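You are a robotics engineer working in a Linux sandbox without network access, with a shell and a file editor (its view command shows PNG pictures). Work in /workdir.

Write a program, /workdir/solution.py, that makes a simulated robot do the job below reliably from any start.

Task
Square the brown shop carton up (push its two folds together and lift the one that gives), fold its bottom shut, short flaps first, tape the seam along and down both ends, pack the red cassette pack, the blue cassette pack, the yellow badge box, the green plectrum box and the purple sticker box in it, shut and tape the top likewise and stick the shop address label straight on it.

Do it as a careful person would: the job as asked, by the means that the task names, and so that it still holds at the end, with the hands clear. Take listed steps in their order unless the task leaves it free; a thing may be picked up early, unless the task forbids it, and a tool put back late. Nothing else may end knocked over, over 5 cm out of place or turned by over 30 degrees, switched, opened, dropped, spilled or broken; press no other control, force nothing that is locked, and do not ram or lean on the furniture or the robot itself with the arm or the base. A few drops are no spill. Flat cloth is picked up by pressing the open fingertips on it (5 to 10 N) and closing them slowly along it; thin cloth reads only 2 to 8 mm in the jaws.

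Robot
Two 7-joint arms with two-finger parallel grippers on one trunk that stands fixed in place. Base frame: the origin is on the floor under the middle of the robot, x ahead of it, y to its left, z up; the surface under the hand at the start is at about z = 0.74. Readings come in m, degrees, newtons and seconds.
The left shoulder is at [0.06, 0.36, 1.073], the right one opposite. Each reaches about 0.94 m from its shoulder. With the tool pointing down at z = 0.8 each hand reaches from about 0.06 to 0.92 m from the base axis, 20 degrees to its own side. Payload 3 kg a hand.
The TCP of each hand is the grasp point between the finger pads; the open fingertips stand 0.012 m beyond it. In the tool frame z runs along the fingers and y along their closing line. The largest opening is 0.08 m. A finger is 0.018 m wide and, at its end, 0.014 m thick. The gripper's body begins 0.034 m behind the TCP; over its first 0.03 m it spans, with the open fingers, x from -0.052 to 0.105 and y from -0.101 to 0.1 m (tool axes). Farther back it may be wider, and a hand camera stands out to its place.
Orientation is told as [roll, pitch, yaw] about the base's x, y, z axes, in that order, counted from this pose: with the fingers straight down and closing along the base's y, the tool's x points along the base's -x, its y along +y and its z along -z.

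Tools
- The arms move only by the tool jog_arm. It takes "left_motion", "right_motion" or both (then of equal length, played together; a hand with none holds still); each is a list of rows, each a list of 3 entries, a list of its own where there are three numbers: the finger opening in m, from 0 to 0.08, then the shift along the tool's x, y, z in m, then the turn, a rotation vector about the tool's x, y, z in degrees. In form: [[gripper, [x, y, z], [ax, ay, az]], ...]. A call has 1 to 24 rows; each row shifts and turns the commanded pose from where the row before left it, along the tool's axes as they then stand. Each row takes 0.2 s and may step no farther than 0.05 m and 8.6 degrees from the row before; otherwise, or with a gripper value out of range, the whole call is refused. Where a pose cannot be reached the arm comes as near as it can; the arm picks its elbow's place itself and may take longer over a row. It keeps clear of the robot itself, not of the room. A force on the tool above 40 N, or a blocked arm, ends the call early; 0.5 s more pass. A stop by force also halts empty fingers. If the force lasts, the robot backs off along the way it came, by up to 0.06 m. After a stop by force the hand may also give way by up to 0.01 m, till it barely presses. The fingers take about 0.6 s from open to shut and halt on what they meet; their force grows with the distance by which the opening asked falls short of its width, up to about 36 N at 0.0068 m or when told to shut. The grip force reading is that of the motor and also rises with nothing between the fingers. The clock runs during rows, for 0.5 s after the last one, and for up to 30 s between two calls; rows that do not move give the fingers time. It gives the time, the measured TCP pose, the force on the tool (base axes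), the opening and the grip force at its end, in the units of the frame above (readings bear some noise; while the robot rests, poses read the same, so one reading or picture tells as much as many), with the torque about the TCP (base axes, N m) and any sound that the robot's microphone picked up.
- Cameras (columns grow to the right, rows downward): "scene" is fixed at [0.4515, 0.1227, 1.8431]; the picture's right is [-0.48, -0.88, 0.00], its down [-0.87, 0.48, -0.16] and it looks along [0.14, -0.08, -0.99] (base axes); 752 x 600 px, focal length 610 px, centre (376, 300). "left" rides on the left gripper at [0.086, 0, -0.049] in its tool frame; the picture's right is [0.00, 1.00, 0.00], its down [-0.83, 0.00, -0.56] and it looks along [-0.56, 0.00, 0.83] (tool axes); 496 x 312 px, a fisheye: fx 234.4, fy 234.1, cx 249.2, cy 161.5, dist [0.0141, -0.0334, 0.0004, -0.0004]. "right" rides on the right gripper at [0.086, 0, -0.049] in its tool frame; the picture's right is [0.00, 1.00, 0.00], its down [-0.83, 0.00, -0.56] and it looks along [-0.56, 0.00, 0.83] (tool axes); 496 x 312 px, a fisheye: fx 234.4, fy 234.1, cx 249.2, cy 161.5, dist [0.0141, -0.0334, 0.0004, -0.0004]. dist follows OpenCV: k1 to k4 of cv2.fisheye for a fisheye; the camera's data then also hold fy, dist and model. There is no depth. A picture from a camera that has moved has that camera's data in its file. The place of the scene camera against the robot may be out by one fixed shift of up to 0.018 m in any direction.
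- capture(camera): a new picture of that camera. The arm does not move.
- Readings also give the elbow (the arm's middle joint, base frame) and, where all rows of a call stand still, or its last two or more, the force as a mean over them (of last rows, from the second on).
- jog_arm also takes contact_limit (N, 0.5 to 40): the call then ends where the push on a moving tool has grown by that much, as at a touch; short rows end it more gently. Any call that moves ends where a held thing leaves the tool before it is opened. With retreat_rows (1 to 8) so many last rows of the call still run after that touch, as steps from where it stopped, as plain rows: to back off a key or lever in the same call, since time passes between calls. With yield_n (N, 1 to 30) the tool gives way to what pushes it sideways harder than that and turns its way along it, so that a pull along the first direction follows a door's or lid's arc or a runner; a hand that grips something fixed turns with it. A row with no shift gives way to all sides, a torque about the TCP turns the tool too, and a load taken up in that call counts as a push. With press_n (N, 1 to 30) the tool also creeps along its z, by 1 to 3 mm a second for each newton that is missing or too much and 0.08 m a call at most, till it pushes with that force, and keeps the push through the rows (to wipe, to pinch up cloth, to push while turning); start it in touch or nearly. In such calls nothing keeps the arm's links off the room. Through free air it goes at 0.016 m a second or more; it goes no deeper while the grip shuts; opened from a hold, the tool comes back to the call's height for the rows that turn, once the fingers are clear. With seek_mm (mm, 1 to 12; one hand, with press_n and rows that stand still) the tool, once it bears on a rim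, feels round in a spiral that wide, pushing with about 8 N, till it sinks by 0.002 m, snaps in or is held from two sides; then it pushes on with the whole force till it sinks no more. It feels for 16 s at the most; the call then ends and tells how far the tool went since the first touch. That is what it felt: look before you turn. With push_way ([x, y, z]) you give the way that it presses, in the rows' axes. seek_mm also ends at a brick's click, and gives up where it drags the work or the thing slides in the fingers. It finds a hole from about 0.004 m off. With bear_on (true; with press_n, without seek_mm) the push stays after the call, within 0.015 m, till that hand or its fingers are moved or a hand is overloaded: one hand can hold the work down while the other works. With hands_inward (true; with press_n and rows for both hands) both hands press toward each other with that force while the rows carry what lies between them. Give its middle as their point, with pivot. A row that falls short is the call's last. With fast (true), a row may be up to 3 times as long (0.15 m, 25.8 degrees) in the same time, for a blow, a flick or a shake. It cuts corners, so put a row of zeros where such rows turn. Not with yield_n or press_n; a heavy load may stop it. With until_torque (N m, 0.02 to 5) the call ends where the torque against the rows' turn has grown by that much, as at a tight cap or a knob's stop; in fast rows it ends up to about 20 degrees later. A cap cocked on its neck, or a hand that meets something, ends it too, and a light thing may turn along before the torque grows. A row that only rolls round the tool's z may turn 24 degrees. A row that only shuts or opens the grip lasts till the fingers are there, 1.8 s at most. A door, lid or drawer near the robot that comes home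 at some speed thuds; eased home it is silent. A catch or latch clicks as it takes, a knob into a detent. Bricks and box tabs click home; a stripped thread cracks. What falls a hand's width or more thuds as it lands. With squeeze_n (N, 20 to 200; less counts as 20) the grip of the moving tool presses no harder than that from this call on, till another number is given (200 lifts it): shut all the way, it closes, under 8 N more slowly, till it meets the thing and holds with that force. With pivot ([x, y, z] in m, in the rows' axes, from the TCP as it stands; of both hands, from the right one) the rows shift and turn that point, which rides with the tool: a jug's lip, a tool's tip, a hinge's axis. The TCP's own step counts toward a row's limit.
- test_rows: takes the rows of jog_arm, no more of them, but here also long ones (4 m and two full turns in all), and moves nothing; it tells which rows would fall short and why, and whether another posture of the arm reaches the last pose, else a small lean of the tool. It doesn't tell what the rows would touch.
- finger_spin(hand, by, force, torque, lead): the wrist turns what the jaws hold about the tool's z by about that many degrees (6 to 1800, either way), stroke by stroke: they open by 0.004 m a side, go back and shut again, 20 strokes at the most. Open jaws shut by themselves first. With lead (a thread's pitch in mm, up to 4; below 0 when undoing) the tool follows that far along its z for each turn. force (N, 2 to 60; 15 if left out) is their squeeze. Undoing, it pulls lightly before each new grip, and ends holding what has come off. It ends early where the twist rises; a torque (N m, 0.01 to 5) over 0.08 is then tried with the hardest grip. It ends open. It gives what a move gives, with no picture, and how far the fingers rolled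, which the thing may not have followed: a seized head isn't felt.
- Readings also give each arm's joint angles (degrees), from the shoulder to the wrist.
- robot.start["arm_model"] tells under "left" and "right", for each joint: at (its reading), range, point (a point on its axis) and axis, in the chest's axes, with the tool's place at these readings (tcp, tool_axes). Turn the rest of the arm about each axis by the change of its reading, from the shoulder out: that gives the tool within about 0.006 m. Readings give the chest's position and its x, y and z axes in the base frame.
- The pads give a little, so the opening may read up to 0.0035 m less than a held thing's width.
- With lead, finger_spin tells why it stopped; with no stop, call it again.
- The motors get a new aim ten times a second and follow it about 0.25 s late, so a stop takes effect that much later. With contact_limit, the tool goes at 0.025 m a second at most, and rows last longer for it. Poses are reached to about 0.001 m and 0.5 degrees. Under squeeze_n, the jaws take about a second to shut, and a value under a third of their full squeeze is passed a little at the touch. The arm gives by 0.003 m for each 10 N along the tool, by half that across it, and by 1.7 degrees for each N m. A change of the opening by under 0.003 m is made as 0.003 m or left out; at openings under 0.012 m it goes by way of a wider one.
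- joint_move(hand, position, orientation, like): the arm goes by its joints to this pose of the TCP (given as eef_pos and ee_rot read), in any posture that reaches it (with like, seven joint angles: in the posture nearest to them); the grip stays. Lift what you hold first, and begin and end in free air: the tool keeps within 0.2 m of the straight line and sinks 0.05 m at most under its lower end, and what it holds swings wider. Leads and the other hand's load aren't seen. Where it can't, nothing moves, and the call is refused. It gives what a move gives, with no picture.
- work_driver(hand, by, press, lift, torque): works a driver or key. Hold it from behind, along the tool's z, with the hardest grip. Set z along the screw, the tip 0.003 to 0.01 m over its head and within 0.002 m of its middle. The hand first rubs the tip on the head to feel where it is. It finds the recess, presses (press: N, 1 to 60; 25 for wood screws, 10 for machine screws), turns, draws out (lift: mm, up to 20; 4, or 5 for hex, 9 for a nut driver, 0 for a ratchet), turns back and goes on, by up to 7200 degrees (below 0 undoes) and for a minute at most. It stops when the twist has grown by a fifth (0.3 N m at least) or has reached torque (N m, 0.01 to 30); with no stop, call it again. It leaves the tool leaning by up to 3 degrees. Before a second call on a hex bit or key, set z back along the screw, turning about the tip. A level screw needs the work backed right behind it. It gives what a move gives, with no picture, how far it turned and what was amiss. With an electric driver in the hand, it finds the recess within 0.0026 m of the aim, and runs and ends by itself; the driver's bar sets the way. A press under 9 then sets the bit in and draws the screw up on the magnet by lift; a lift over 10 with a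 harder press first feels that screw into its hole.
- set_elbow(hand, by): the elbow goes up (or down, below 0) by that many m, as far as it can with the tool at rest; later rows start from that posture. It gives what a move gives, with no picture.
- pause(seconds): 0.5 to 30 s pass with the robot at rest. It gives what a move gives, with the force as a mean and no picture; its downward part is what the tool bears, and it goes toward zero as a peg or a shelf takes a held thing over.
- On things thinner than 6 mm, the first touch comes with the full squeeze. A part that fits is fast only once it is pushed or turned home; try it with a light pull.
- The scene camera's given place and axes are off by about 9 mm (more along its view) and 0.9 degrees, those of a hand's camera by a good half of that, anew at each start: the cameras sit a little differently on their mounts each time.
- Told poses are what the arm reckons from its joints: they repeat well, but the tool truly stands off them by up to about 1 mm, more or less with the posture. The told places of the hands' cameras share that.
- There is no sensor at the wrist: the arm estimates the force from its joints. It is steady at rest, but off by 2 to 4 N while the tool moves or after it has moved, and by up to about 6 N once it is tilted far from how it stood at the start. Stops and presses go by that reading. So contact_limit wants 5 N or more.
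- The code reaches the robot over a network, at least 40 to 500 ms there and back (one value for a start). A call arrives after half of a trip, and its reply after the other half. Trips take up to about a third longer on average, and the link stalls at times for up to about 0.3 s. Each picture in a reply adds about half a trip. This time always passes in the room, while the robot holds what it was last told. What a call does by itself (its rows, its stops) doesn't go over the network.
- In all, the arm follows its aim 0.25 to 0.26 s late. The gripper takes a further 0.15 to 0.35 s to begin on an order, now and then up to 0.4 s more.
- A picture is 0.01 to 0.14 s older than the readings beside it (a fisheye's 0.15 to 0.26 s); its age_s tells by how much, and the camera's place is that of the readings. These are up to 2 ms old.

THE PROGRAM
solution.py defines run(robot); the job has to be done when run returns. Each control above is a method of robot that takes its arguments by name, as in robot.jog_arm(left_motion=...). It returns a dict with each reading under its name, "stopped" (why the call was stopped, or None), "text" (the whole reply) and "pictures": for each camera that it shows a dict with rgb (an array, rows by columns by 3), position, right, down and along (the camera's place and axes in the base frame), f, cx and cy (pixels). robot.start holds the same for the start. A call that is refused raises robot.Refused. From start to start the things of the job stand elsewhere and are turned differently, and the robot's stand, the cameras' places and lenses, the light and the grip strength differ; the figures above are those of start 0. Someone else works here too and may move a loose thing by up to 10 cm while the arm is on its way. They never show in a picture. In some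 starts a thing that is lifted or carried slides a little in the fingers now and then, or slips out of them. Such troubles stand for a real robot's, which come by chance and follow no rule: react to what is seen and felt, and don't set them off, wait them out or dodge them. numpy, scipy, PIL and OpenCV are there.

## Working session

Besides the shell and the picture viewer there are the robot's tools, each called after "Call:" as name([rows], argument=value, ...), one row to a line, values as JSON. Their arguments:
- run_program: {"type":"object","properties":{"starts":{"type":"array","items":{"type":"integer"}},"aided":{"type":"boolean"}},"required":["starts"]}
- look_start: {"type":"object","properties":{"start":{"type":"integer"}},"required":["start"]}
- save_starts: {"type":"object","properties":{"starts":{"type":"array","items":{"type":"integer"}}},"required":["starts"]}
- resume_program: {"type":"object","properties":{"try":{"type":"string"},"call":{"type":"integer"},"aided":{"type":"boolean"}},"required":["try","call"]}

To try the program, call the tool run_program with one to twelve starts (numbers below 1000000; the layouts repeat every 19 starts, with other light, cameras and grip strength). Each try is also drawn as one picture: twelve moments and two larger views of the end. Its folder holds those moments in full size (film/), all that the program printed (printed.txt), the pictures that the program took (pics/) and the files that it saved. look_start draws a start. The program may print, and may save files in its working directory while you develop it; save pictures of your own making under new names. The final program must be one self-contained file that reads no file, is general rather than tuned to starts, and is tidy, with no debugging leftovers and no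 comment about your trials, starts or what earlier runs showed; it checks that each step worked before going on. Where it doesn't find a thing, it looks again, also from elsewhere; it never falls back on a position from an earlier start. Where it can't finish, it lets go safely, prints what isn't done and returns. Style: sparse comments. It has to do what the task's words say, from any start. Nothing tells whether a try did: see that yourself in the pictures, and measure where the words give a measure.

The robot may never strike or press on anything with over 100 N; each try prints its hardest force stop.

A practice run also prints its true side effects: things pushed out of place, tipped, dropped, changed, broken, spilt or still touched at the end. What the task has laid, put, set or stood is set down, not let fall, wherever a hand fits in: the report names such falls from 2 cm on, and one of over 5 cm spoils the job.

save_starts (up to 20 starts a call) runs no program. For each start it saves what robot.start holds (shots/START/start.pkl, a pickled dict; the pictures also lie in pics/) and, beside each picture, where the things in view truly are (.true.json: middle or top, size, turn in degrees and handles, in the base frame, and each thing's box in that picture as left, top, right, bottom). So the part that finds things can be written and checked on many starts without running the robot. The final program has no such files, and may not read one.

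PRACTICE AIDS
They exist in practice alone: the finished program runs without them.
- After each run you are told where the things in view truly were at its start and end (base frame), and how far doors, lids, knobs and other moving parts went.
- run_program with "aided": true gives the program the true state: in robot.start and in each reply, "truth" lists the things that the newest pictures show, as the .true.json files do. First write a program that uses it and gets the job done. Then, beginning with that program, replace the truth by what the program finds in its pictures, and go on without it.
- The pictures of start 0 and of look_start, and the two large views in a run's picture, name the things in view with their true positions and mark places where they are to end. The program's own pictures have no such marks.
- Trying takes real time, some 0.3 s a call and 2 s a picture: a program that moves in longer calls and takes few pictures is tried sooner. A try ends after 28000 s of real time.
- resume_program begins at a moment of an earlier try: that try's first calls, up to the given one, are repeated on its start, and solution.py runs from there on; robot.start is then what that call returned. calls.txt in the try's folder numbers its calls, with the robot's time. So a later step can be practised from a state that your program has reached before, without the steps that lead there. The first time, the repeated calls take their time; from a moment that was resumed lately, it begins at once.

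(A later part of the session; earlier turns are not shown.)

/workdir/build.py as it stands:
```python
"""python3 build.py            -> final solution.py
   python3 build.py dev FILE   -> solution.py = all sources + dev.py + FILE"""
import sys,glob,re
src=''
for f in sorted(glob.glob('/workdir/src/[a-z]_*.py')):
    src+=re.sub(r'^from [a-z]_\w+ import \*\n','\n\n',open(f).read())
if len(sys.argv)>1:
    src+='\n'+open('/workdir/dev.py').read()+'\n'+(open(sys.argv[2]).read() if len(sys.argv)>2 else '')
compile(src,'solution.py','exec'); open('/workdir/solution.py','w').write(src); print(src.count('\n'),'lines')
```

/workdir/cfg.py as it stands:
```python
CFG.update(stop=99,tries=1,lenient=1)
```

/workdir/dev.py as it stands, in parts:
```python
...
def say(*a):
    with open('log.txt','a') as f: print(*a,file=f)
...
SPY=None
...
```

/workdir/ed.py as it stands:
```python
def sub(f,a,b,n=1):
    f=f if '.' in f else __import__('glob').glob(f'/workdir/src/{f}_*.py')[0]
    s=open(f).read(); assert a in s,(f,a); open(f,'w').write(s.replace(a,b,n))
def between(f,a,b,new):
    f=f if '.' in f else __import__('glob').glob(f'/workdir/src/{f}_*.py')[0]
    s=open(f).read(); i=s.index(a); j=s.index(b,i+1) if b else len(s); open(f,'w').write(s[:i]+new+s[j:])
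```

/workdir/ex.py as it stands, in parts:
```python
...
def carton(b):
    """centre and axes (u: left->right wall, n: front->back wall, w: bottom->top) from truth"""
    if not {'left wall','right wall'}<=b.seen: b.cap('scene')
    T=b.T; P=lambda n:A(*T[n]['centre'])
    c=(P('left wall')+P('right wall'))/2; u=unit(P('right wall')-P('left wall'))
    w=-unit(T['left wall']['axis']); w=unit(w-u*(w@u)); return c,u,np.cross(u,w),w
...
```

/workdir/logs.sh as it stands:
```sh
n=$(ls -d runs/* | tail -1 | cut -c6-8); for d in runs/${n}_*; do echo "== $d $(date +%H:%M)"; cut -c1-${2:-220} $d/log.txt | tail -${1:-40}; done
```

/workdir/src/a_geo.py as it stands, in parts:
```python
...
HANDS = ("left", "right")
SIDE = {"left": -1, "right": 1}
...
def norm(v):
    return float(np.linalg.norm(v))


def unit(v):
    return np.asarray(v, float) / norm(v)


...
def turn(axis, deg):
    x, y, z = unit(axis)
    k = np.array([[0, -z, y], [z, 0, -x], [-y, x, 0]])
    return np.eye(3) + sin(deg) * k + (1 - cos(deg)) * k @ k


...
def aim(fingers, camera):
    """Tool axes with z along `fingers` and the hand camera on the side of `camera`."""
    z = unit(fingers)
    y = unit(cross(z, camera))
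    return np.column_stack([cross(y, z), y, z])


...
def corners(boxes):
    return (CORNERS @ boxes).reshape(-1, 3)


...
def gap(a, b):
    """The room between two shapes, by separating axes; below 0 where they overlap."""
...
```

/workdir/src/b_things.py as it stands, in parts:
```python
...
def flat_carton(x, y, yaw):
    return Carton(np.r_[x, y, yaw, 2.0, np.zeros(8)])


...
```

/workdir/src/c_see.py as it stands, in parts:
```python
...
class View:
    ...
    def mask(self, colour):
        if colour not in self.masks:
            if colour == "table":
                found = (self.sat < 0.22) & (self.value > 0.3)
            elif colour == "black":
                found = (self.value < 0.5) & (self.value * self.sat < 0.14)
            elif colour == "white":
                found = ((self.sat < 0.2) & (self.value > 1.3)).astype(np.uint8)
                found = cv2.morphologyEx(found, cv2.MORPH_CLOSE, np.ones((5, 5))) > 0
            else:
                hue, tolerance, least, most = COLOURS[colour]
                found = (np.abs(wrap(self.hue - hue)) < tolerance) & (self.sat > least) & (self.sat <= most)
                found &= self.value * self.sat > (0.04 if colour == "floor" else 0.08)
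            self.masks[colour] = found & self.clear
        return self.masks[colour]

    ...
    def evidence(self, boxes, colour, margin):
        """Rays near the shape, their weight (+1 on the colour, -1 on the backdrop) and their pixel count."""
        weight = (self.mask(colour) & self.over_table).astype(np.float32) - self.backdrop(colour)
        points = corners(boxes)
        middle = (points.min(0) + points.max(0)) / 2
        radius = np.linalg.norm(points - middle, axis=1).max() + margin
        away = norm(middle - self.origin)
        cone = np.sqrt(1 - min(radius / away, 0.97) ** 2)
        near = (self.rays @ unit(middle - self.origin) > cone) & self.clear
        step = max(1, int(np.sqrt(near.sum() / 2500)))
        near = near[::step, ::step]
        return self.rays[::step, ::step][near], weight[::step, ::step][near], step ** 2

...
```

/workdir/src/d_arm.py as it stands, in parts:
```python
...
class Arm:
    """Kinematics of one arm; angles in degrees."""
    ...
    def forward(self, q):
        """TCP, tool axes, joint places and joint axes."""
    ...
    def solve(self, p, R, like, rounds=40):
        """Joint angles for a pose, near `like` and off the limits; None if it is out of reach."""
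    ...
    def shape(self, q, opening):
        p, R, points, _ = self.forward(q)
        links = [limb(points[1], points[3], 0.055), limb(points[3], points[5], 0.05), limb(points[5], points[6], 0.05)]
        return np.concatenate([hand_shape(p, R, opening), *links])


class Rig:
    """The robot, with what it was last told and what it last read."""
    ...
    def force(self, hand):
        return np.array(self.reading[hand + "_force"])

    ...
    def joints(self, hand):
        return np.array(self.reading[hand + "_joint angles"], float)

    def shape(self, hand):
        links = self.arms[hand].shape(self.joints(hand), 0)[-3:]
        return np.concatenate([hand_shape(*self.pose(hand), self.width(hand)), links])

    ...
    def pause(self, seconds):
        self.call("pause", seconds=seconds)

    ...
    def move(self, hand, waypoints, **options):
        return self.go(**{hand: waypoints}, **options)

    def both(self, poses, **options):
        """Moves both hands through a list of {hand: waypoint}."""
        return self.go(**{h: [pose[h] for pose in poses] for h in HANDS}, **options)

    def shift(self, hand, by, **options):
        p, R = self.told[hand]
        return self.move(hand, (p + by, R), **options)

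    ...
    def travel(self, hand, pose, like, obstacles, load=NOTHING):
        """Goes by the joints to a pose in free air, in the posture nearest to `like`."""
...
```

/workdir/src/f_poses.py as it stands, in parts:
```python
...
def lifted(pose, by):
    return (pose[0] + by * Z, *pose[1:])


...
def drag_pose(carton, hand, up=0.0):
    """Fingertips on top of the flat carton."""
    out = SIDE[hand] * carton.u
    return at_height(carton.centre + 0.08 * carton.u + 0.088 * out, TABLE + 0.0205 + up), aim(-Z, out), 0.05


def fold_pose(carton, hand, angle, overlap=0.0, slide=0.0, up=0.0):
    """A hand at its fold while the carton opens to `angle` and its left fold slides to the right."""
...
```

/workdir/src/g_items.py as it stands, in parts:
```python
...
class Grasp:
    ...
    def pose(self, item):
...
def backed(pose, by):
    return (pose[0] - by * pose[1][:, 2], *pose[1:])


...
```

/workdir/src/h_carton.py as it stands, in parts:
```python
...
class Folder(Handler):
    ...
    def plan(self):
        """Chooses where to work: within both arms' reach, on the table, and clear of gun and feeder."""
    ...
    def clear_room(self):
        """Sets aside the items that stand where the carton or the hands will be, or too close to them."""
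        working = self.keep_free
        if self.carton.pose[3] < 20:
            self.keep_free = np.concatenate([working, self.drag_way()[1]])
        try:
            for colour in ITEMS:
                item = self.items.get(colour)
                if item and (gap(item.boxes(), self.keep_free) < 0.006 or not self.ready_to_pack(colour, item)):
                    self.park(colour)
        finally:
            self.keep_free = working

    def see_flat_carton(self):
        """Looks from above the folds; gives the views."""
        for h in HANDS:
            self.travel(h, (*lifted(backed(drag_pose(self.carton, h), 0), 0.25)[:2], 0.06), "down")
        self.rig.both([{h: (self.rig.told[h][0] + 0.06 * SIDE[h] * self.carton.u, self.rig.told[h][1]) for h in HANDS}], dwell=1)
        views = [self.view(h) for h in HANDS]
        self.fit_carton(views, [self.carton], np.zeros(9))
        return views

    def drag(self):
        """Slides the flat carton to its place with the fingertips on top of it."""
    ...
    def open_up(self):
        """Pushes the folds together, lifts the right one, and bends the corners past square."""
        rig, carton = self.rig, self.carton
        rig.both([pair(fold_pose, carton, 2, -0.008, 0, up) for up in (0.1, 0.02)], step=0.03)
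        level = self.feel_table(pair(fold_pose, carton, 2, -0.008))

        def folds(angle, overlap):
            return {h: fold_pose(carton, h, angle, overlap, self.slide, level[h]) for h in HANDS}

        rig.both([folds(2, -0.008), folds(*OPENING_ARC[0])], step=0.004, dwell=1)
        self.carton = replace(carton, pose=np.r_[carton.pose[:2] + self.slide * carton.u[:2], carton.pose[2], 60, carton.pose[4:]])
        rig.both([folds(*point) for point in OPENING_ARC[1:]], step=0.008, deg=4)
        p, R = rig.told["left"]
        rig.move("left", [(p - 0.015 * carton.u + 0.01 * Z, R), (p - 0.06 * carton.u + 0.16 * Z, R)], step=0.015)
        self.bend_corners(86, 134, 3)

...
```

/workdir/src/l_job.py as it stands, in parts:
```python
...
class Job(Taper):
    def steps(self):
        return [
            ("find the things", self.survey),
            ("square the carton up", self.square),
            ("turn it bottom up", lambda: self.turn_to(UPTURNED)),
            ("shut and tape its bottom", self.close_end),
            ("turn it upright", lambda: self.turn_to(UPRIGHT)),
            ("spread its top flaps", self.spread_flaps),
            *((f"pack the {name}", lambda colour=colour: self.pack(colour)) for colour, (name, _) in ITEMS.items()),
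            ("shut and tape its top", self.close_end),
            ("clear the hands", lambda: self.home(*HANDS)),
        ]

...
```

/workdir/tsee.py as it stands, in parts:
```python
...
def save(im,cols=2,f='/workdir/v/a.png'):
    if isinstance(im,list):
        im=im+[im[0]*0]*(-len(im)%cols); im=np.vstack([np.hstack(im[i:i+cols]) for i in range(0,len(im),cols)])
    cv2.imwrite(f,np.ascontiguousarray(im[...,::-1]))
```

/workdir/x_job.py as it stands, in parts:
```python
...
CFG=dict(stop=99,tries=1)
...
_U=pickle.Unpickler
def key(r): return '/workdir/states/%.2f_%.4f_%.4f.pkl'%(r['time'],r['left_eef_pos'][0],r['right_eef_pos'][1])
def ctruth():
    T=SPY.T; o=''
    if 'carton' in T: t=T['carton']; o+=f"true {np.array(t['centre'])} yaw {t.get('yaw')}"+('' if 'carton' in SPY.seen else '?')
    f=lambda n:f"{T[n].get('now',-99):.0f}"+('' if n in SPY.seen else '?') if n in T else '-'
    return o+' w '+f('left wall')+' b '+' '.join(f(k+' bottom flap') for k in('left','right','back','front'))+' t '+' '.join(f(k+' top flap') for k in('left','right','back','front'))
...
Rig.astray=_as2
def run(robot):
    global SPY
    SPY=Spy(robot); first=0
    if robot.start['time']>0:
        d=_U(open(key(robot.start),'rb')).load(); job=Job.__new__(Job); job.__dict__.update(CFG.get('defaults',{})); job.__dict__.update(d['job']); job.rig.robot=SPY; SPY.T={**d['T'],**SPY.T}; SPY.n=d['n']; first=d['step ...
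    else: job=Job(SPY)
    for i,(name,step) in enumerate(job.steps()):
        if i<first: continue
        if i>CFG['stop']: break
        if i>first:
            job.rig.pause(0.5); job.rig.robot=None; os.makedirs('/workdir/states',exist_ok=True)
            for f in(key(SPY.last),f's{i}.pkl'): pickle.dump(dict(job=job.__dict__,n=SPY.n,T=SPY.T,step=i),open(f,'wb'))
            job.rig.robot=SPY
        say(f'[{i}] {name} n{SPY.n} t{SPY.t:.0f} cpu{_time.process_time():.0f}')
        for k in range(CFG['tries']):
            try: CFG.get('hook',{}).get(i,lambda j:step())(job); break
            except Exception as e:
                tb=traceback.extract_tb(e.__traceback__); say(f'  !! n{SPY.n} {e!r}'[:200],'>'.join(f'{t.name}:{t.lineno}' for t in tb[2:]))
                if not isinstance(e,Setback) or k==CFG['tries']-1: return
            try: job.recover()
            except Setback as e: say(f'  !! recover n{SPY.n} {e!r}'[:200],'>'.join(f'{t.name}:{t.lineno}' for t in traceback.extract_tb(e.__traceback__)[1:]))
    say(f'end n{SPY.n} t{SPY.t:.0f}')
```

View /workdir/v/a.png

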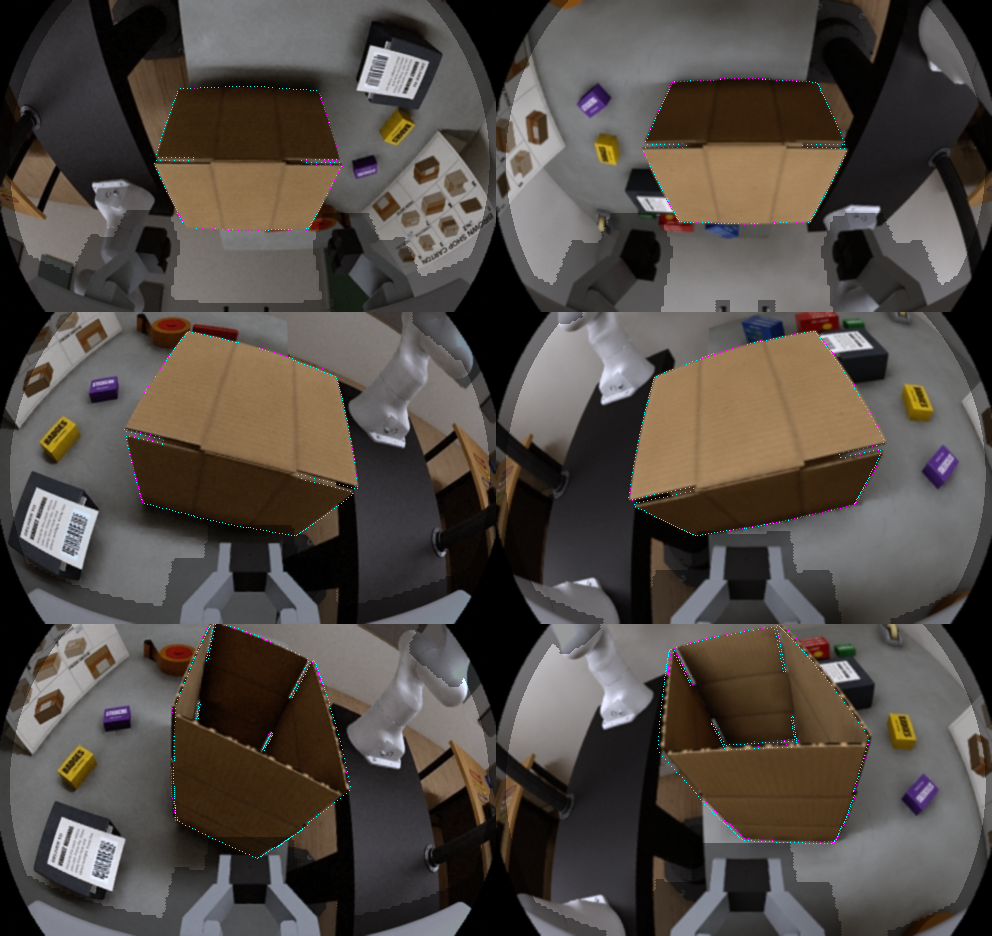

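```bash
cd /workdir; for n in 015 022 055 056; do echo == $n; grep -o "^[0-9.]* [a-zA-Z0-9.]*\|RW[0-9-]*\|LW[0-9-]*" runs/${n}_*/log.txt | tr '\n' ' ' | cut -c1-900; echo; done; sed -n 1,40p runs/015_*/solution.py | cut -c1-220 | tail -22
```

```text
== 015
8.8 squeeze LW2 11.2 th24 LW24 13.8 th55 LW56 15.2 th65 LW67 16.6 th75 LW77 18.0 th84 LW85 20.2 left LW83 24.3 th105 LW104 RW104 26.1 th120 LW119 RW119 27.9 th135 LW135 RW135 29.7 back120 LW122 RW122 31.5 back105 LW107 RW107 33.3 back90 LW93 RW93 35.1 th105 LW107 RW107 36.9 th120 LW123 RW123 38.7 th135 LW135 RW135   39.9 th150 LW135 RW135   41.1 back135 LW135 RW135 43.1 back120 LW122 RW122 44.9 back105 LW108 RW108 46.7 back90 LW92 RW92 48.5 th105 LW108 RW108 50.3 th120 LW123 RW123 52.1 th135 LW135 RW135   53.3 th150 LW135 RW135   54.4 th165 LW135 RW135   55.5 back150 LW135 RW135   56.6 back135 LW135 RW135 58.6 back120 LW123 RW123 60.5 back105 LW108 RW108 62.2 back90 LW93 RW93 64.4 off LW91 RW91 85.0 wait LW91 RW91 

== 022
96.6 near LW91 RW91 98.2 sq 99.2 a0 100.8 a15 102.3 a30 103.8 a45 105.4 a60 106.9 a75 110.1 a90 112.0 down LW89 RW89 113.6 open LW89 RW89 115.0 end LW89 RW89 

== 055
runs/055_start17/log.txt:9.6 squeeze runs/055_start17/log.txt:LW2 runs/055_start17/log.txt:RW2 runs/055_start17/log.txt:12.0 th24 runs/055_start17/log.txt:LW25 runs/055_start17/log.txt:RW25 runs/055_start17/log.txt:14.6 th55 runs/055_start17/log.txt:LW57 runs/055_start17/log.txt:RW57 runs/055_start17/log.txt:17.6 th84 runs/055_start17/log.txt:LW85 runs/055_start17/log.txt:RW85 runs/055_start17/log.txt:25.8 top runs/055_start17/log.txt:LW135 runs/055_start17/log.txt:RW135 runs/055_start17/log.txt:32.2 off runs/055_start17/log.txt:LW74 runs/055_start17/log.txt:RW74 runs/055_start17/log.txt:45.6 sq runs/055_start17/log.txt:46.8 a0 runs/055_start17/log.txt: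  runs/055_start17/log.txt:48.6 a0 runs/055_start17/log.txt:  runs/055_start17/log.txt:50.3 a0 runs/055_start17/log.txt:  runs/055_start17/log.txt:52.1 a0 runs/055_start17/log.txt:  runs/055_start17/log.txt:54.6 a30 runs/055_start17/log.tx

== 056
286.4 sq   291.6 turned     302.0 sq   307.3 turned     317.5 sq   322.7 turned     333.0 sq   338.2 turned     341.4 end LW88 RW88 

        pl=L+(d-0.003*np.sin(t))*u+(I(th,[5,24,45,70],[0.0012,0.003,0.003,0.003])+0.018*np.sin(tl))*Z-RL@A(-0.009,0,0.012)
        K=L+u*(0.22+0.16*np.cos(t)-d)+Z*(0.003+0.16*np.sin(t)+0.003*np.sin(t)+dz)
        pr=K-RR@A(-0.009,0,I(th,[2,45,80],[0.005,0.003,0.002]))
        return (pl,RL),(pr,RR)
    l,r=poses(2,-0.01); say(l[1][:,2],poses(75,0)[0][1][:,2],poses(75,0)[1][1][:,2])
    b.go(left=(l[0]+0.1*Z,l[1],0.03),right=(r[0]+0.1*Z,r[1],0.03),step=0.045,deg=8)
    b.go(left=l,right=r); b.cap('scene')
    l,r=poses(2,0.011); b.go(left=l,right=r,step=0.004,tail=1); b.log('squeeze')
    for seq in [[(5,0.011),(10,0.007),(16,0.005),(24,0.003)],[(35,0.003),(45,0.002),(55,0.002)],[(60,0.002),(65,0.001)],[(70,0.001),(75,0.001)],[(80,0.001),(84,0.001)]]:
        P=[poses(*s) for s in seq]
        b.go(left=[p[0] for p in P],right=[p[1] for p in P],step=0.008,deg=4); b.log(f'th{seq[-1][0]}')
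    b.go(right=poses(86,0,-0.002)[1],left=(b.cmd['left'][0]-0.03*u,None),step=0.008); b.log('left away')
    b.go(left=(b.cmd['left'][0]-0.1*u+0.12*Z,None)); b.cap('left'); b.cap('scene')
    for top in [135,150,165]:
        for a in range(90,top,15):
            b.go(right=[poses(x,0,-0.002)[1] for x in np.arange(a+5,a+16,5)],step=0.01)
            b.log(f'th{a+15}',['right'])
        for a in range(top,90,-15):
            b.go(right=[poses(x,0,-0.002)[1] for x in np.arange(a-5,a-16,-5)],step=0.01)
            b.log(f'back{a-15}',['right'])
    b.go(right=(b.cmd['right'][0]+0.05*u+0.05*Z,None),step=0.01); b.log('off',['right'])
    b.pause(20); b.log('wait',['right']); b.cap('scene')
```

```bash
cd /workdir; grep -n "top\|off" runs/055_start17/solution.py | cut -c1-260 | head; grep -h "" runs/055_start17/log.txt | cut -c1-120 | sed -n 5,9p; grep -ho "LW[0-9]*" runs/055_start17/log.txt | tr '\n' ' '; cut -c1-150 runs/056_start17/log.txt | head -12; grep -n "135\|pause" runs/056_start17/solution.py | cut -c1-220
```

```text
6:    t=b.T['inside']; a=np.radians(t['yaw']); u=A(np.cos(a),np.sin(a),0); v=np.cross(Z,u); c=A(*t['top'])+0.042*v; c[2]=0.74
26:    b.go(right=[poses(x,0,-0.002)[1] for x in np.arange(90,136,5)],step=0.01); b.log('top',['right'])
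28:    b.go(right=(b.cmd['right'][0]+0.05*u+0.05*Z,None),step=0.01); b.cap('scene'); b.cap('left'); b.log('off',['right'])
25.8 top |R 468,-79,867 F-2,-1,8 w30 | BT0 BW45 LB0 LT0 LW135 RB-0 RT-0 RW135 in[0.425, -0.073, 0.823] -92.0
32.2 off |R 461,-242,962 F0,1,-2 w30 | BB0 BT0 BW106 LT0 LW74 RB-0 RT-0 RW74 in[0.424, -0.078, 0.823] -92.0
45.6 sq |L 454,29,819 F-3,7,2 w0 |R 445,-230,820 F0,-7,3 w0
46.8 a0 0.03 |L 454,29,849 F-3,7,2 w0 |R 445,-229,849 F0,-8,0 w0
   [0.469, 0.011, 0.851] [-1.0, 0.04, 0.01] 74.3
LW2 LW25 LW57 LW85 LW135 LW74 286.4 sq |L 452,48,866 F-5,7,2 w0 |R 466,-208,867 F0,-6,-0 w0
    [-3.3, 29.6, 20.3, 130.3, 76.5, 71.8, 102.4] [21.9, 32.7, -26.3, 125.4, 66.4, 100.6, 95.1]
291.6 turned |L 453,48,824 F-2,6,9 w0 |R 467,-209,824 F1,-7,7 w0
    [3.5, 24.3, 21.8, 142.5, 123.9, 51.7, -8.5] [24.9, 23.5, -24.5, 145.7, 98.2, 74.9, -1.2]
  state [ 0.456 -0.08   0.869] [ 0.08 -1.    0.  ] [-0.  0. -1.] 87.8
302.0 sq |L 444,47,867 F-5,6,3 w0 |R 467,-209,867 F2,-5,-1 w0
    [-2.4, 28.3, 19.8, 132.5, 79.3, 71.4, 101.0] [22.7, 33.9, -27.2, 123.8, 65.4, 102.4, 94.7]
307.3 turned |L 446,47,824 F-3,6,10 w0 |R 468,-209,824 F1,-6,4 w0
    [5.5, 23.3, 20.7, 144.0, 127.8, 52.5, -10.0] [25.2, 24.1, -25.1, 144.8, 96.2, 75.7, -1.1]
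  state [ 0.472 -0.08   0.869] [ 0.1  -0.99  0.  ] [-0.  0. -1.] 87.8
317.5 sq |L 456,47,867 F-4,6,2 w0 |R 484,-209,866 F0,-5,1 w0
    [0.9, 28.5, 16.1, 131.0, 80.9, 72.8, 101.6] [22.0, 36.0, -26.8, 120.0, 65.4, 103.8, 95.8]
```

```bash
cd /workdir; python3 - <<'E'
from ed import *
sub('c','''        near = (self.rays @ unit(middle - self.origin) > cone) & self.clear
''','''        near = (self.rays @ unit(middle - self.origin) > cone) & self.clear & (self.over_table | (weight < 0))
''')
sub('c','''        if colour == "white":
            return (self.mask("table") | self.mask("black")) & ~self.mask("white")
        return self.mask("table")''','''        if colour in ("white", "card"):
            return (self.mask("table") | self.mask("black")) & ~self.mask(colour)
        return self.mask("table")''')
sub('h','(p - 0.06 * carton.u + 0.16 * Z, R)], step=0.015)','(p - 0.07 * carton.u + 0.14 * Z, R)], step=0.015)\n        rig.move("left", (p - 0.17 * carton.u + 0.25 * Z, aim(-Z, -carton.u)))')
sub('h','''        if self.carton.pose[3] < 20:
            self.plan()
            self.drag()
''','''        if self.carton.pose[3] < 20:
            self.drag()
''')
sub('l','''            ("square the carton up", self.square),''','''            ("make room for the carton", lambda: (self.plan(), self.drag())),
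            ("square the carton up", self.square),''')
sub('h','''        for h in HANDS:
            self.travel(h, (*lifted(backed(drag_pose(self.carton, h), 0), 0.25)[:2], 0.06), "down")
        self.rig.both([{h: (self.rig.told[h][0] + 0.06 * SIDE[h] * self.carton.u, self.rig.told[h][1]) for h in HANDS}], dwell=1)
''','''        for h in HANDS:
            p, R, _ = drag_pose(self.carton, h, 0.25)
            self.travel(h, (p + 0.06 * SIDE[h] * self.carton.u, R, 0.06), "down")
        self.rig.pause(0.5)
''')
E
cat > cfg.py <<'E'
def exp(j):
    W=lambda t:say(t,f"n{SPY.n} t{SPY.t:.0f}",[round(SPY.T[n]['now'],1) for n in('left wall','right wall') if n in SPY.seen],j.rig.force('right'))
    def bend(start,most,seconds):
        finger=lambda a:fold_pose(j.carton,'right',a,up=-0.002); rig=j.rig
        for sec in (3,10,30,30):
            rig.move('right',[finger(a) for a in np.linspace(start,most,12)],step=0.01); W('top')
            rig.pause(sec); W(f'dwell{sec}')
            for a0,a1 in((most,115),(115,100),(100,85),(85,65)): rig.move('right',[finger(a) for a in np.linspace(a0,a1,4)],step=0.01); W(f' back{a1}')
            rig.pause(10); rig.shift('right',0*Z); W('waited'); start=65
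        raise KeyError
    j.bend_corners=bend; j.open_up()
CFG.update(stop=99,tries=1,hook={2:exp})
E
python3 build.py dev x_job.py
```

```text
2051 lines
```

Call:
resume_program(try="081_start4", call=10, aided=true)

```text
start 4: the program ran to its end; ended at 142 s after 77 calls; force stops 0; side effects: none; picture: runs/084_start4/film.png
truly, at the start (base frame, m): brown shop carton middle [0.47, -0.081, 0.742], turned -88.0 degrees; red cassette pack middle [0.516, 0.155, 0.775], turned -113.0 degrees; brown shop carton inside top [0.428, -0.083, 0.823], turned -88.0 degrees; blue cassette pack middle [0.498, 0.314, 0.775], turned 127.0 degrees; yellow badge box middle [0.755, -0.036, 0.757], turned -106.0 degrees; green plectrum box middle [0.762, 0.224, 0.753], turned 164.0 degrees; purple sticker box middle [0.728, -0.178, 0.755], turned -155.0 degrees; shop address label middle [0.645, 0.118, 0.815], turned -90.0 degrees; brown shop carton back top flap middle [0.563, -0.239, 0.751], turned to 0.0 degrees (shut 90.0, open 0.0); brown shop carton right top flap middle [0.56, -0.269, 0.745], turned to -0.0 degrees (shut 90.0, open 0.0); brown shop carton back wall middle [0.474, -0.241, 0.751], turned to 178.0 degrees (shut 90.0, open 0.0); label feeder middle [0.671, 0.118, 0.777], turned -90.0 degrees; brown shop carton right wall middle [0.475, -0.272, 0.745], turned to 2.0 degrees (shut 90.0, open 0.0); brown shop carton front top flap middle [0.559, -0.079, 0.742], turned to 0.0 degrees (shut 90.0, open 0.0); brown shop carton left top flap middle [0.554, -0.049, 0.748], turned to 0.0 degrees (shut 90.0, open 0.0); red tape gun middle [0.636, -0.452, 0.769], turned 12.0 degrees
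truly, at the end (base frame, m): brown shop carton middle [0.425, -0.023, 0.742], turned -90.0 degrees; red cassette pack middle [0.648, 0.29, 0.775], turned -180.0 degrees; brown shop carton inside top [0.383, -0.023, 0.823], turned -90.0 degrees; blue cassette pack middle [0.498, 0.314, 0.775], turned 127.0 degrees; yellow badge box middle [0.755, -0.036, 0.757], turned -106.0 degrees; green plectrum box middle [0.769, 0.31, 0.753], turned 179.0 degrees; purple sticker box middle [0.728, -0.178, 0.755], turned -155.0 degrees; shop address label middle [0.645, 0.118, 0.815], turned -90.0 degrees; brown shop carton back wall middle [0.424, -0.165, 0.819], turned to 152.5 degrees (shut 90.0, open 0.0); brown shop carton right wall middle [0.424, -0.205, 0.779], turned to 27.5 degrees (shut 90.0, open 0.0); brown shop carton back top flap middle [0.513, -0.165, 0.819], turned to 0.1 degrees (shut 90.0, open 0.0); brown shop carton back bottom flap middle [0.335, -0.165, 0.819], turned to 0.1 degrees (shut 90.0, open 0.0); brown shop carton right top flap middle [0.509, -0.205, 0.779], turned to 0.0 degrees (shut 90.0, open 0.0); brown shop carton right bottom flap middle [0.339, -0.205, 0.779], turned to 0.0 degrees (shut 90.0, open 0.0); brown shop carton left wall middle [0.425, 0.017, 0.782], turned to 27.5 degrees (shut 90.0, open 0.0); brown shop carton front top flap middle [0.514, -0.024, 0.742], turned to 0.1 degrees (shut 90.0, open 0.0)
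truly, parts that move: brown shop carton back top flap turns from 90 (shut) to 0 (open) degrees: 0 at the start, 0 to 0.1 on the way, 0.1 at the end; brown shop carton right top flap turns from 90 (shut) to 0 (open) degrees: -0 at the start, -0 to -0 on the way, 0 at the end; brown shop carton back wall turns from 90 (shut) to 0 (open) degrees: 178 at the start, 94.9 to 178 on the way, 152.5 at the end; brown shop carton right wall turns from 90 (shut) to 0 (open) degrees: 2 at the start, 2 to 85.1 on the way, 27.5 at the end; brown shop carton front top flap turns from 90 (shut) to 0 (open) degrees: 0 at the start, 0 to 0.1 on the way, 0.1 at the end; brown shop carton left top flap turns from 90 (shut) to 0 (open) degrees: 0 at the start, 0 to 0 on the way, 0 at the end; brown shop carton left wall turns from 90 (shut) to 0 (open) degrees: 2 at the start, 2 to 85.1 on the way, 27.5 at the end; brown shop carton left bottom flap turns from 90 (shut) to 0 (open) degrees: 0 at the start, 0 to 0 on the way, 0 at the end
```

```bash
cd /workdir; ./logs.sh 400 | tail -n +14
```

```text
  pick['green'] n51 left 180 0 -9 0.29 w0.0390
  refind['green'] n58 green:-1,0,0 [ 0.768  0.31  -0.576]
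  fit n67 m0.98 r1 0.470 -0.080 -88.6 w2 0 0 0 0 0 0 0 0 | err 1,-0,-77,0.1 2 b 0 -0 0 0? t 0 -0 0 0?
  fit n79 m0.99 r1 0.427 0.062 -90.3 w2 0 0 0 0 0 0 0 0 | err 1,-0,-77,0.0 2 b 0 0 0 0? t 0 -0 0? 0?
[2] square the carton up n80 t123 cpu2
  feel_table n82 {'left': -0.0, 'right': 0.0002}
   STOP 87 stopped in row 4 (left hand): the arm was blocked; the commanded pose is now the measured one
  !! n87 Setback('stopped in row 4 (left hand): the arm was blocked; the commanded pose is now the measured one') open_up:1512>move:790>go:782
```

```bash
cd /workdir; python3 - <<'E'
from tsee import *
st=pickle.load(open('/workdir/shots/4/start.pkl','rb')); A={h:Arm(st,h) for h in HANDS}
for cx,cy in ((.428,-.08),(.53,.02),(.41,-.14)):
    c=flat_carton(cx,cy,-90); p,R,_=fold_pose(c,'left',84); u=c.u
    for name,P in (('old',(p-.06*u+.16*Z,R)),('bad',(p-.12*u+.2*Z,turn(c.v,-16)@aim(-Z,-u))),('a',(p-.16*u+.16*Z,R)),('b',(p-.2*u+.13*Z,R)),('c',(p-.2*u+.2*Z,R))):
        ql=A['left'].solve(*P,'down'); o=[]
        for ang,q in ((86,[34,-8,-3,144,-42,78,-38]),(124,[44,20,4,123,-32,78,-24]),(134,[44,20,4,123,-32,78,-24])):
            qr=A['right'].solve(*fold_pose(c,'right',ang)[:2],q); o.append(round(gap(A['left'].shape(ql,.03),A['right'].shape(qr,.03)),3))
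        print(cx,cy,name,o,'ymax',corners(A['left'].shape(ql,.03))[:,1].max().round(3))
E
```

```text
0.428 -0.08 old [0.108, 0.005, -0.016] ymax 0.427
0.428 -0.08 bad [0.128, 0.042, 0.037] ymax 0.435
0.428 -0.08 a [0.204, 0.1, 0.075] ymax 0.432
0.428 -0.08 b [0.241, 0.144, 0.12] ymax 0.429
0.428 -0.08 c [0.235, 0.13, 0.114] ymax 0.446
0.53 0.02 old [0.108, 0.004, -0.016] ymax 0.416
0.53 0.02 bad [0.135, 0.042, 0.036] ymax 0.426
0.53 0.02 a [0.202, 0.1, 0.077] ymax 0.461
0.53 0.02 b [0.243, 0.143, 0.119] ymax 0.501
0.53 0.02 c [0.237, 0.136, 0.114] ymax 0.501
0.41 -0.14 old [0.108, 0.006, -0.016] ymax 0.425
0.41 -0.14 bad [0.124, 0.043, 0.037] ymax 0.434
0.41 -0.14 a [0.203, 0.1, 0.076] ymax 0.432
0.41 -0.14 b [0.234, 0.145, 0.12] ymax 0.429
0.41 -0.14 c [0.235, 0.131, 0.114] ymax 0.443
```

```bash
cd /workdir; python3 - <<'E'
from ed import *
sub('x_job.py','def run(robot):','''_call=Rig.call
def _call2(s,c,**k):
    r=_call(s,c,**k)
    if c in('jog_arm','joint_move'):
        sh={h:s.shape(h) for h in HANDS}; g=gap(*sh.values()); ym=corners(sh['left'])[:,1].max(); hs=[h for h in HANDS if h+'_motion' in k or k.get('hand')==h]
        if g<0.0 or ym>JOB.wall-0.02 or (r['stopped'] and 'contact_limit' not in k) or CFG.get('verbose',(0,0))[0]<=SPY.n<CFG.get('verbose',(0,0))[1]:
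            say(f'   .{SPY.n} gap{g*1e3:.0f} y{ym:.2f}',*[f"{h[0].upper()} {' '.join('%.0f'%x for x in s.pose(h)[0]*1e3)} F{','.join('%.0f'%x for x in s.force(h))}"+(f" q{','.join('%.0f'%x for x in s.joints(h))}" if CFG.get('q',1) else '') for h in hs],CFG.get('extra',lambda:'')())
    return r
Rig.call=_call2
def run(robot):''')
sub('x_job.py','global SPY','global SPY,JOB')
sub('x_job.py','    for i,(name,step)','    JOB=job\n    for i,(name,step)')
sub('h','''(p - 0.07 * carton.u + 0.14 * Z, R)], step=0.015)
        rig.move("left", (p - 0.17 * carton.u + 0.25 * Z, aim(-Z, -carton.u)))''','''(p - 0.15 * carton.u + 0.16 * Z, R)], step=0.015)''')
E
echo "CFG.update(verbose=(83,89),extra=lambda:(SPY.T['right wall']['now'],SPY.T['right wall']['centre']))" >> cfg.py; python3 build.py dev x_job.py
```

```text
2060 lines
```

Call:
resume_program(try="084_start4", call=80, aided=true)

```text
start 4: the program crashed; ended at 123 s after 0 calls; force stops 0; side effects: none; picture: runs/085_start4/film.png
truly, at the start (base frame, m): brown shop carton middle [0.47, -0.081, 0.742], turned -88.0 degrees; red cassette pack middle [0.516, 0.155, 0.775], turned -113.0 degrees; brown shop carton inside top [0.428, -0.083, 0.823], turned -88.0 degrees; blue cassette pack middle [0.498, 0.314, 0.775], turned 127.0 degrees; yellow badge box middle [0.755, -0.036, 0.757], turned -106.0 degrees; green plectrum box middle [0.762, 0.224, 0.753], turned 164.0 degrees; purple sticker box middle [0.728, -0.178, 0.755], turned -155.0 degrees; shop address label middle [0.645, 0.118, 0.815], turned -90.0 degrees; brown shop carton back top flap middle [0.563, -0.239, 0.751], turned to 0.0 degrees (shut 90.0, open 0.0); brown shop carton right top flap middle [0.56, -0.269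, 0.745], turned to -0.0 degrees (shut 90.0, open 0.0); brown shop carton back wall middle [0.474, -0.241, 0.751], turned to 178.0 degrees (shut 90.0, open 0.0); label feeder middle [0.671, 0.118, 0.777], turned -90.0 degrees; brown shop carton right wall middle [0.475, -0.272, 0.745], turned to 2.0 degrees (shut 90.0, open 0.0); brown shop carton front top flap middle [0.559, -0.079, 0.742], turned to 0.0 degrees (shut 90.0, open 0.0); brown shop carton left top flap middle [0.554, -0.049, 0.748], turned to 0.0 degrees (shut 90.0, open 0.0); red tape gun middle [0.636, -0.452, 0.769], turned 12.0 degrees
truly, at the end (base frame, m): red cassette pack middle [0.648, 0.29, 0.775], turned -180.0 degrees; brown shop carton inside top [0.385, 0.061, 0.823], turned -90.0 degrees; blue cassette pack middle [0.498, 0.314, 0.775], turned 127.0 degrees; yellow badge box middle [0.755, -0.036, 0.757], turned -106.0 degrees; green plectrum box middle [0.769, 0.31, 0.753], turned 179.0 degrees; purple sticker box middle [0.728, -0.178, 0.755], turned -155.0 degrees; shop address label middle [0.645, 0.118, 0.815], turned -90.0 degrees; brown shop carton left wall middle [0.427, 0.091, 0.748], turned to 2.0 degrees (shut 90.0, open 0.0); brown shop carton back wall middle [0.426, -0.099, 0.751], turned to 178.0 degrees (shut 90.0, open 0.0); brown shop carton right wall middle [0.426, -0.129, 0.745], turned to 2.0 degrees (shut 90.0, open 0.0); brown shop carton left bottom flap middle [0.342, 0.091, 0.748], turned to 0.0 degrees (shut 90.0, open 0.0); brown shop carton left top flap middle [0.512, 0.09, 0.748], turned to 0.0 degrees (shut 90.0, open 0.0); brown shop carton right bottom flap middle [0.341, -0.129, 0.745], turned to 0.0 degrees (shut 90.0, open 0.0); brown shop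 carton right top flap middle [0.511, -0.13, 0.745], turned to -0.0 degrees (shut 90.0, open 0.0); brown shop carton back bottom flap middle [0.337, -0.099, 0.751], turned to 0.0 degrees (shut 90.0, open 0.0); brown shop carton back top flap middle [0.515, -0.1, 0.751], turned to 0.0 degrees (shut 90.0, open 0.0)
truly, parts that move: brown shop carton back top flap turns from 90 (shut) to 0 (open) degrees: 0 at the start, 0 to 0 on the way, 0 at the end; brown shop carton right top flap turns from 90 (shut) to 0 (open) degrees: -0 at the start, -0 to -0 on the way, -0 at the end; brown shop carton back wall turns from 90 (shut) to 0 (open) degrees: 178 at the start, 178 to 178 on the way, 178 at the end; brown shop carton right wall turns from 90 (shut) to 0 (open) degrees: 2 at the start, 2 to 2 on the way, 2 at the end; brown shop carton front top flap turns from 90 (shut) to 0 (open) degrees: 0 at the start, 0 to 0 on the way, 0 at the end; brown shop carton left top flap turns from 90 (shut) to 0 (open) degrees: 0 at the start, 0 to 0 on the way, 0 at the end; brown shop carton left wall turns from 90 (shut) to 0 (open) degrees: 2 at the start, 2 to 2 on the way, 2 at the end; brown shop carton left bottom flap turns from 90 (shut) to 0 (open) degrees: 0 at the start, 0 to 0 on the way, 0 at the end
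Traceback (most recent call last):
  File "solution.py", line 2042, in run
    d=_U(open(key(robot.start),'rb')).load(); job=Job.__new__(Job); job.__dict__.update(CFG.get('defaults',{})); job.__dict__.update(d['job']); job.rig.robot=SPY; SPY.T={**d['T'],**SPY.T}; SPY.n=d['n']; first=d['step']
         ~~~~^^^^^^^^^^^^^^^^^^^^^^^
FileNotFoundError: [Errno 2] No such file or directory: '/workdir/states/123.10_0.4251_-0.1654.pkl'
```

```bash
cd /workdir; ./logs.sh 400
```

```text
== runs/085_start4 03:12cut: runs/085_start4/log.txt: No such file or directory
```

```bash
cd /workdir; ls states; python3 - <<'E'
from ed import *
sub('x_job.py',"d=_U(open(key(robot.start),'rb')).load()","d=_U(open(nearest(robot.start),'rb')).load()")
sub('x_job.py','def ctruth','''def nearest(r):
    import glob
    val=lambda f:np.array([float(x) for x in os.path.basename(f)[:-4].split('_')]); me=val(key(r))
    return min(glob.glob('/workdir/states/*.pkl'),key=lambda f:norm((val(f)-me)/(1,.001,.001))-os.path.getmtime(f)*1e-5)
def ctruth''')
E
python3 build.py dev x_job.py
```

```text
11.20_0.4692_-0.3113.pkl
123.10_0.4250_-0.1655.pkl
14.50_0.5053_-0.2592.pkl
20.10_0.4700_-0.4198.pkl
203.10_0.4273_-0.3111.pkl
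2064 lines
```

Call:
resume_program(try="084_start4", call=80, aided=true)

```text
start 4: the program ran to its end; ended at 141 s after 6 calls; force stops 0; side effects: none; picture: runs/086_start4/film.png
truly, at the start (base frame, m): brown shop carton middle [0.47, -0.081, 0.742], turned -88.0 degrees; red cassette pack middle [0.516, 0.155, 0.775], turned -113.0 degrees; brown shop carton inside top [0.428, -0.083, 0.823], turned -88.0 degrees; blue cassette pack middle [0.498, 0.314, 0.775], turned 127.0 degrees; yellow badge box middle [0.755, -0.036, 0.757], turned -106.0 degrees; green plectrum box middle [0.762, 0.224, 0.753], turned 164.0 degrees; purple sticker box middle [0.728, -0.178, 0.755], turned -155.0 degrees; shop address label middle [0.645, 0.118, 0.815], turned -90.0 degrees; brown shop carton back top flap middle [0.563, -0.239, 0.751], turned to 0.0 degrees (shut 90.0, open 0.0); brown shop carton right top flap middle [0.56, -0.269, 0.745], turned to -0.0 degrees (shut 90.0, open 0.0); brown shop carton back wall middle [0.474, -0.241, 0.751], turned to 178.0 degrees (shut 90.0, open 0.0); label feeder middle [0.671, 0.118, 0.777], turned -90.0 degrees; brown shop carton right wall middle [0.475, -0.272, 0.745], turned to 2.0 degrees (shut 90.0, open 0.0); brown shop carton front top flap middle [0.559, -0.079, 0.742], turned to 0.0 degrees (shut 90.0, open 0.0); brown shop carton left top flap middle [0.554, -0.049, 0.748], turned to 0.0 degrees (shut 90.0, open 0.0); red tape gun middle [0.636, -0.452, 0.769], turned 12.0 degrees
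truly, at the end (base frame, m): brown shop carton middle [0.427, -0.028, 0.742], turned -90.0 degrees; red cassette pack middle [0.648, 0.29, 0.775], turned -180.0 degrees; brown shop carton inside top [0.385, -0.028, 0.823], turned -90.0 degrees; blue cassette pack middle [0.498, 0.314, 0.775], turned 127.0 degrees; yellow badge box middle [0.755, -0.036, 0.757], turned -106.0 degrees; green plectrum box middle [0.769, 0.31, 0.753], turned 179.0 degrees; purple sticker box middle [0.728, -0.178, 0.755], turned -155.0 degrees; shop address label middle [0.645, 0.118, 0.815], turned -90.0 degrees; brown shop carton back wall middle [0.426, -0.172, 0.815], turned to 154.3 degrees (shut 90.0, open 0.0); brown shop carton left wall middle [0.427, 0.011, 0.78], turned to 25.7 degrees (shut 90.0, open 0.0); brown shop carton right wall middle [0.426, -0.211, 0.777], turned to 25.7 degrees (shut 90.0, open 0.0); brown shop carton back top flap middle [0.515, -0.172, 0.815], turned to 0.1 degrees (shut 90.0, open 0.0); brown shop carton back bottom flap middle [0.337, -0.171, 0.815], turned to 0.1 degrees (shut 90.0, open 0.0); brown shop carton left top flap middle [0.512, 0.011, 0.78], turned to 0.0 degrees (shut 90.0, open 0.0); brown shop carton left bottom flap middle [0.342, 0.011, 0.78], turned to 0.0 degrees (shut 90.0, open 0.0); brown shop carton right top flap middle [0.511, -0.211, 0.777], turned to -0.0 degrees (shut 90.0, open 0.0)
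truly, parts that move: brown shop carton back top flap turns from 90 (shut) to 0 (open) degrees: 0 at the start, 0 to 0.1 on the way, 0.1 at the end; brown shop carton right top flap turns from 90 (shut) to 0 (open) degrees: -0 at the start, -0 to -0 on the way, -0 at the end; brown shop carton back wall turns from 90 (shut) to 0 (open) degrees: 178 at the start, 94.7 to 178 on the way, 154.3 at the end; brown shop carton right wall turns from 90 (shut) to 0 (open) degrees: 2 at the start, 2 to 85.3 on the way, 25.7 at the end; brown shop carton front top flap turns from 90 (shut) to 0 (open) degrees: 0 at the start, 0 to 0 on the way, 0 at the end; brown shop carton left top flap turns from 90 (shut) to 0 (open) degrees: 0 at the start, 0 to 0 on the way, 0 at the end; brown shop carton left wall turns from 90 (shut) to 0 (open) degrees: 2 at the start, 2 to 85.4 on the way, 25.7 at the end; brown shop carton left bottom flap turns from 90 (shut) to 0 (open) degrees: 0 at the start, 0 to 0 on the way, 0 at the end
```

```bash
cd /workdir; ./logs.sh 400
```

```text
== runs/086_start4 03:13
[2] square the carton up n80 t123 cpu0
  feel_table n82 {'left': -0.0001, 'right': 0.0003}
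   .83 gap260 y0.43 L 428 181 752 F2,30,2 q18,23,5,150,-18,8,-50 R 426 -216 754 F-0,-31,2 q20,21,0,154,-4,5,-64 (2.0, [0.426, -0.128, 0.744])
   .84 gap213 y0.43 L 428 143 754 F-0,5,-2 q21,24,6,148,-17,9,-47 R 426 -215 858 F1,-5,1 q29,3,-4,151,-27,37,-41 (42.5, [0.427, -0.148, 0.796])
   .85 gap152 y0.47 L 427 47 757 F1,6,-4 q-18,46,42,145,-16,-10,-61 R 426 -212 916 F-2,-3,7 q36,6,2,138,-38,73,-29 (85.3, [0.426, -0.2, 0.823])
   STOP 86 stopped in row 12 (left hand): the arm was blocked (forearm on something outside); the commanded pose is now the measure
   .86 gap161 y0.56 L 427 125 856 F1,1,-2 q-58,36,70,157,-22,6,-61 (25.7, [0.426, -0.211, 0.777])
  !! n86 Setback('stopped in row 12 (left hand): the arm was blocked (forearm on something outside); the commanded pose is now the measured one') open_up:1511>move:790>go:782
```

```bash
cd /workdir; python3 - <<'E'
from tsee import *
out=[]
for k in (4,0,9,13):
    st=pickle.load(open(f'/workdir/shots/{k}/start.pkl','rb')); P=st['pictures']['scene']; im=np.array(P['rgb']).copy()
    def pr(X_):
        q=(X_-np.array(P['position']))@np.array([P['right'],P['down'],P['along']]).T; return (np.array([P['cx'],P['cy']])+P['f']*q[:,:2]/np.maximum(q[:,2:],.05)).astype(np.int32)
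    for h in HANDS:
        a=Arm(st,h); q=np.array(st[h+'_joint angles'],float); p,R,pts,ax=a.forward(q)
        if k==4 and h=='left': print(pts,ax)
        for b in a.shape(q,.08)[-3:]: cv2.polylines(im,[cv2.convexHull(pr(corners(b[None])))],True,(0,255,0),1)
        for i in (3,5):
            L=pr(pts[i]+np.array([0,.05,.1,.15,-.05,-.1,-.15])[:,None]*ax[i])
            for j,l in enumerate(L): cv2.circle(im,tuple(l.tolist()),3,(255,0,0) if j<4 else (0,0,255),-1)
    out.append(cv2.resize(im,None,fx=.75,fy=.75,interpolation=cv2.INTER_AREA))
save(out,2)
a=Arm(pickle.load(open('/workdir/shots/4/start.pkl','rb')),'left'); print(a.forward(np.array([-58,36,70,157,-22,6,-61.]))[2:])
E
```

```text
[[0.06  0.36  1.073]
 [0.06  0.36  1.073]
 [0.082 0.357 1.388]
 [0.162 0.339 1.383]
 [0.518 0.26  1.237]
 [0.518 0.26  1.237]
 [0.604 0.241 1.13 ]] [[ 0.     0.    -1.   ]
 [ 0.128  0.992  0.   ]
 [-0.069  0.009 -0.998]
 [ 0.214  0.977 -0.006]
 [-0.81   0.181  0.558]
 [ 0.218  0.976 -0.   ]
 [-0.     0.     1.   ]]
(array([[0.06 , 0.36 , 1.073],
       [0.06 , 0.36 , 1.073],
       [0.158, 0.517, 1.329],
       [0.236, 0.496, 1.312],
       [0.349, 0.276, 1.007],
       [0.349, 0.276, 1.007],
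       [0.426, 0.184, 0.937]]), array([[ 0.   ,  0.   , -1.   ],
       [-0.848,  0.53 ,  0.   ],
       [-0.311, -0.499, -0.809],
       [ 0.112,  0.826, -0.552],
       [-0.082,  0.562,  0.823],
       [ 0.475,  0.748, -0.463],
       [ 0.01 ,  0.522,  0.853]]))
```

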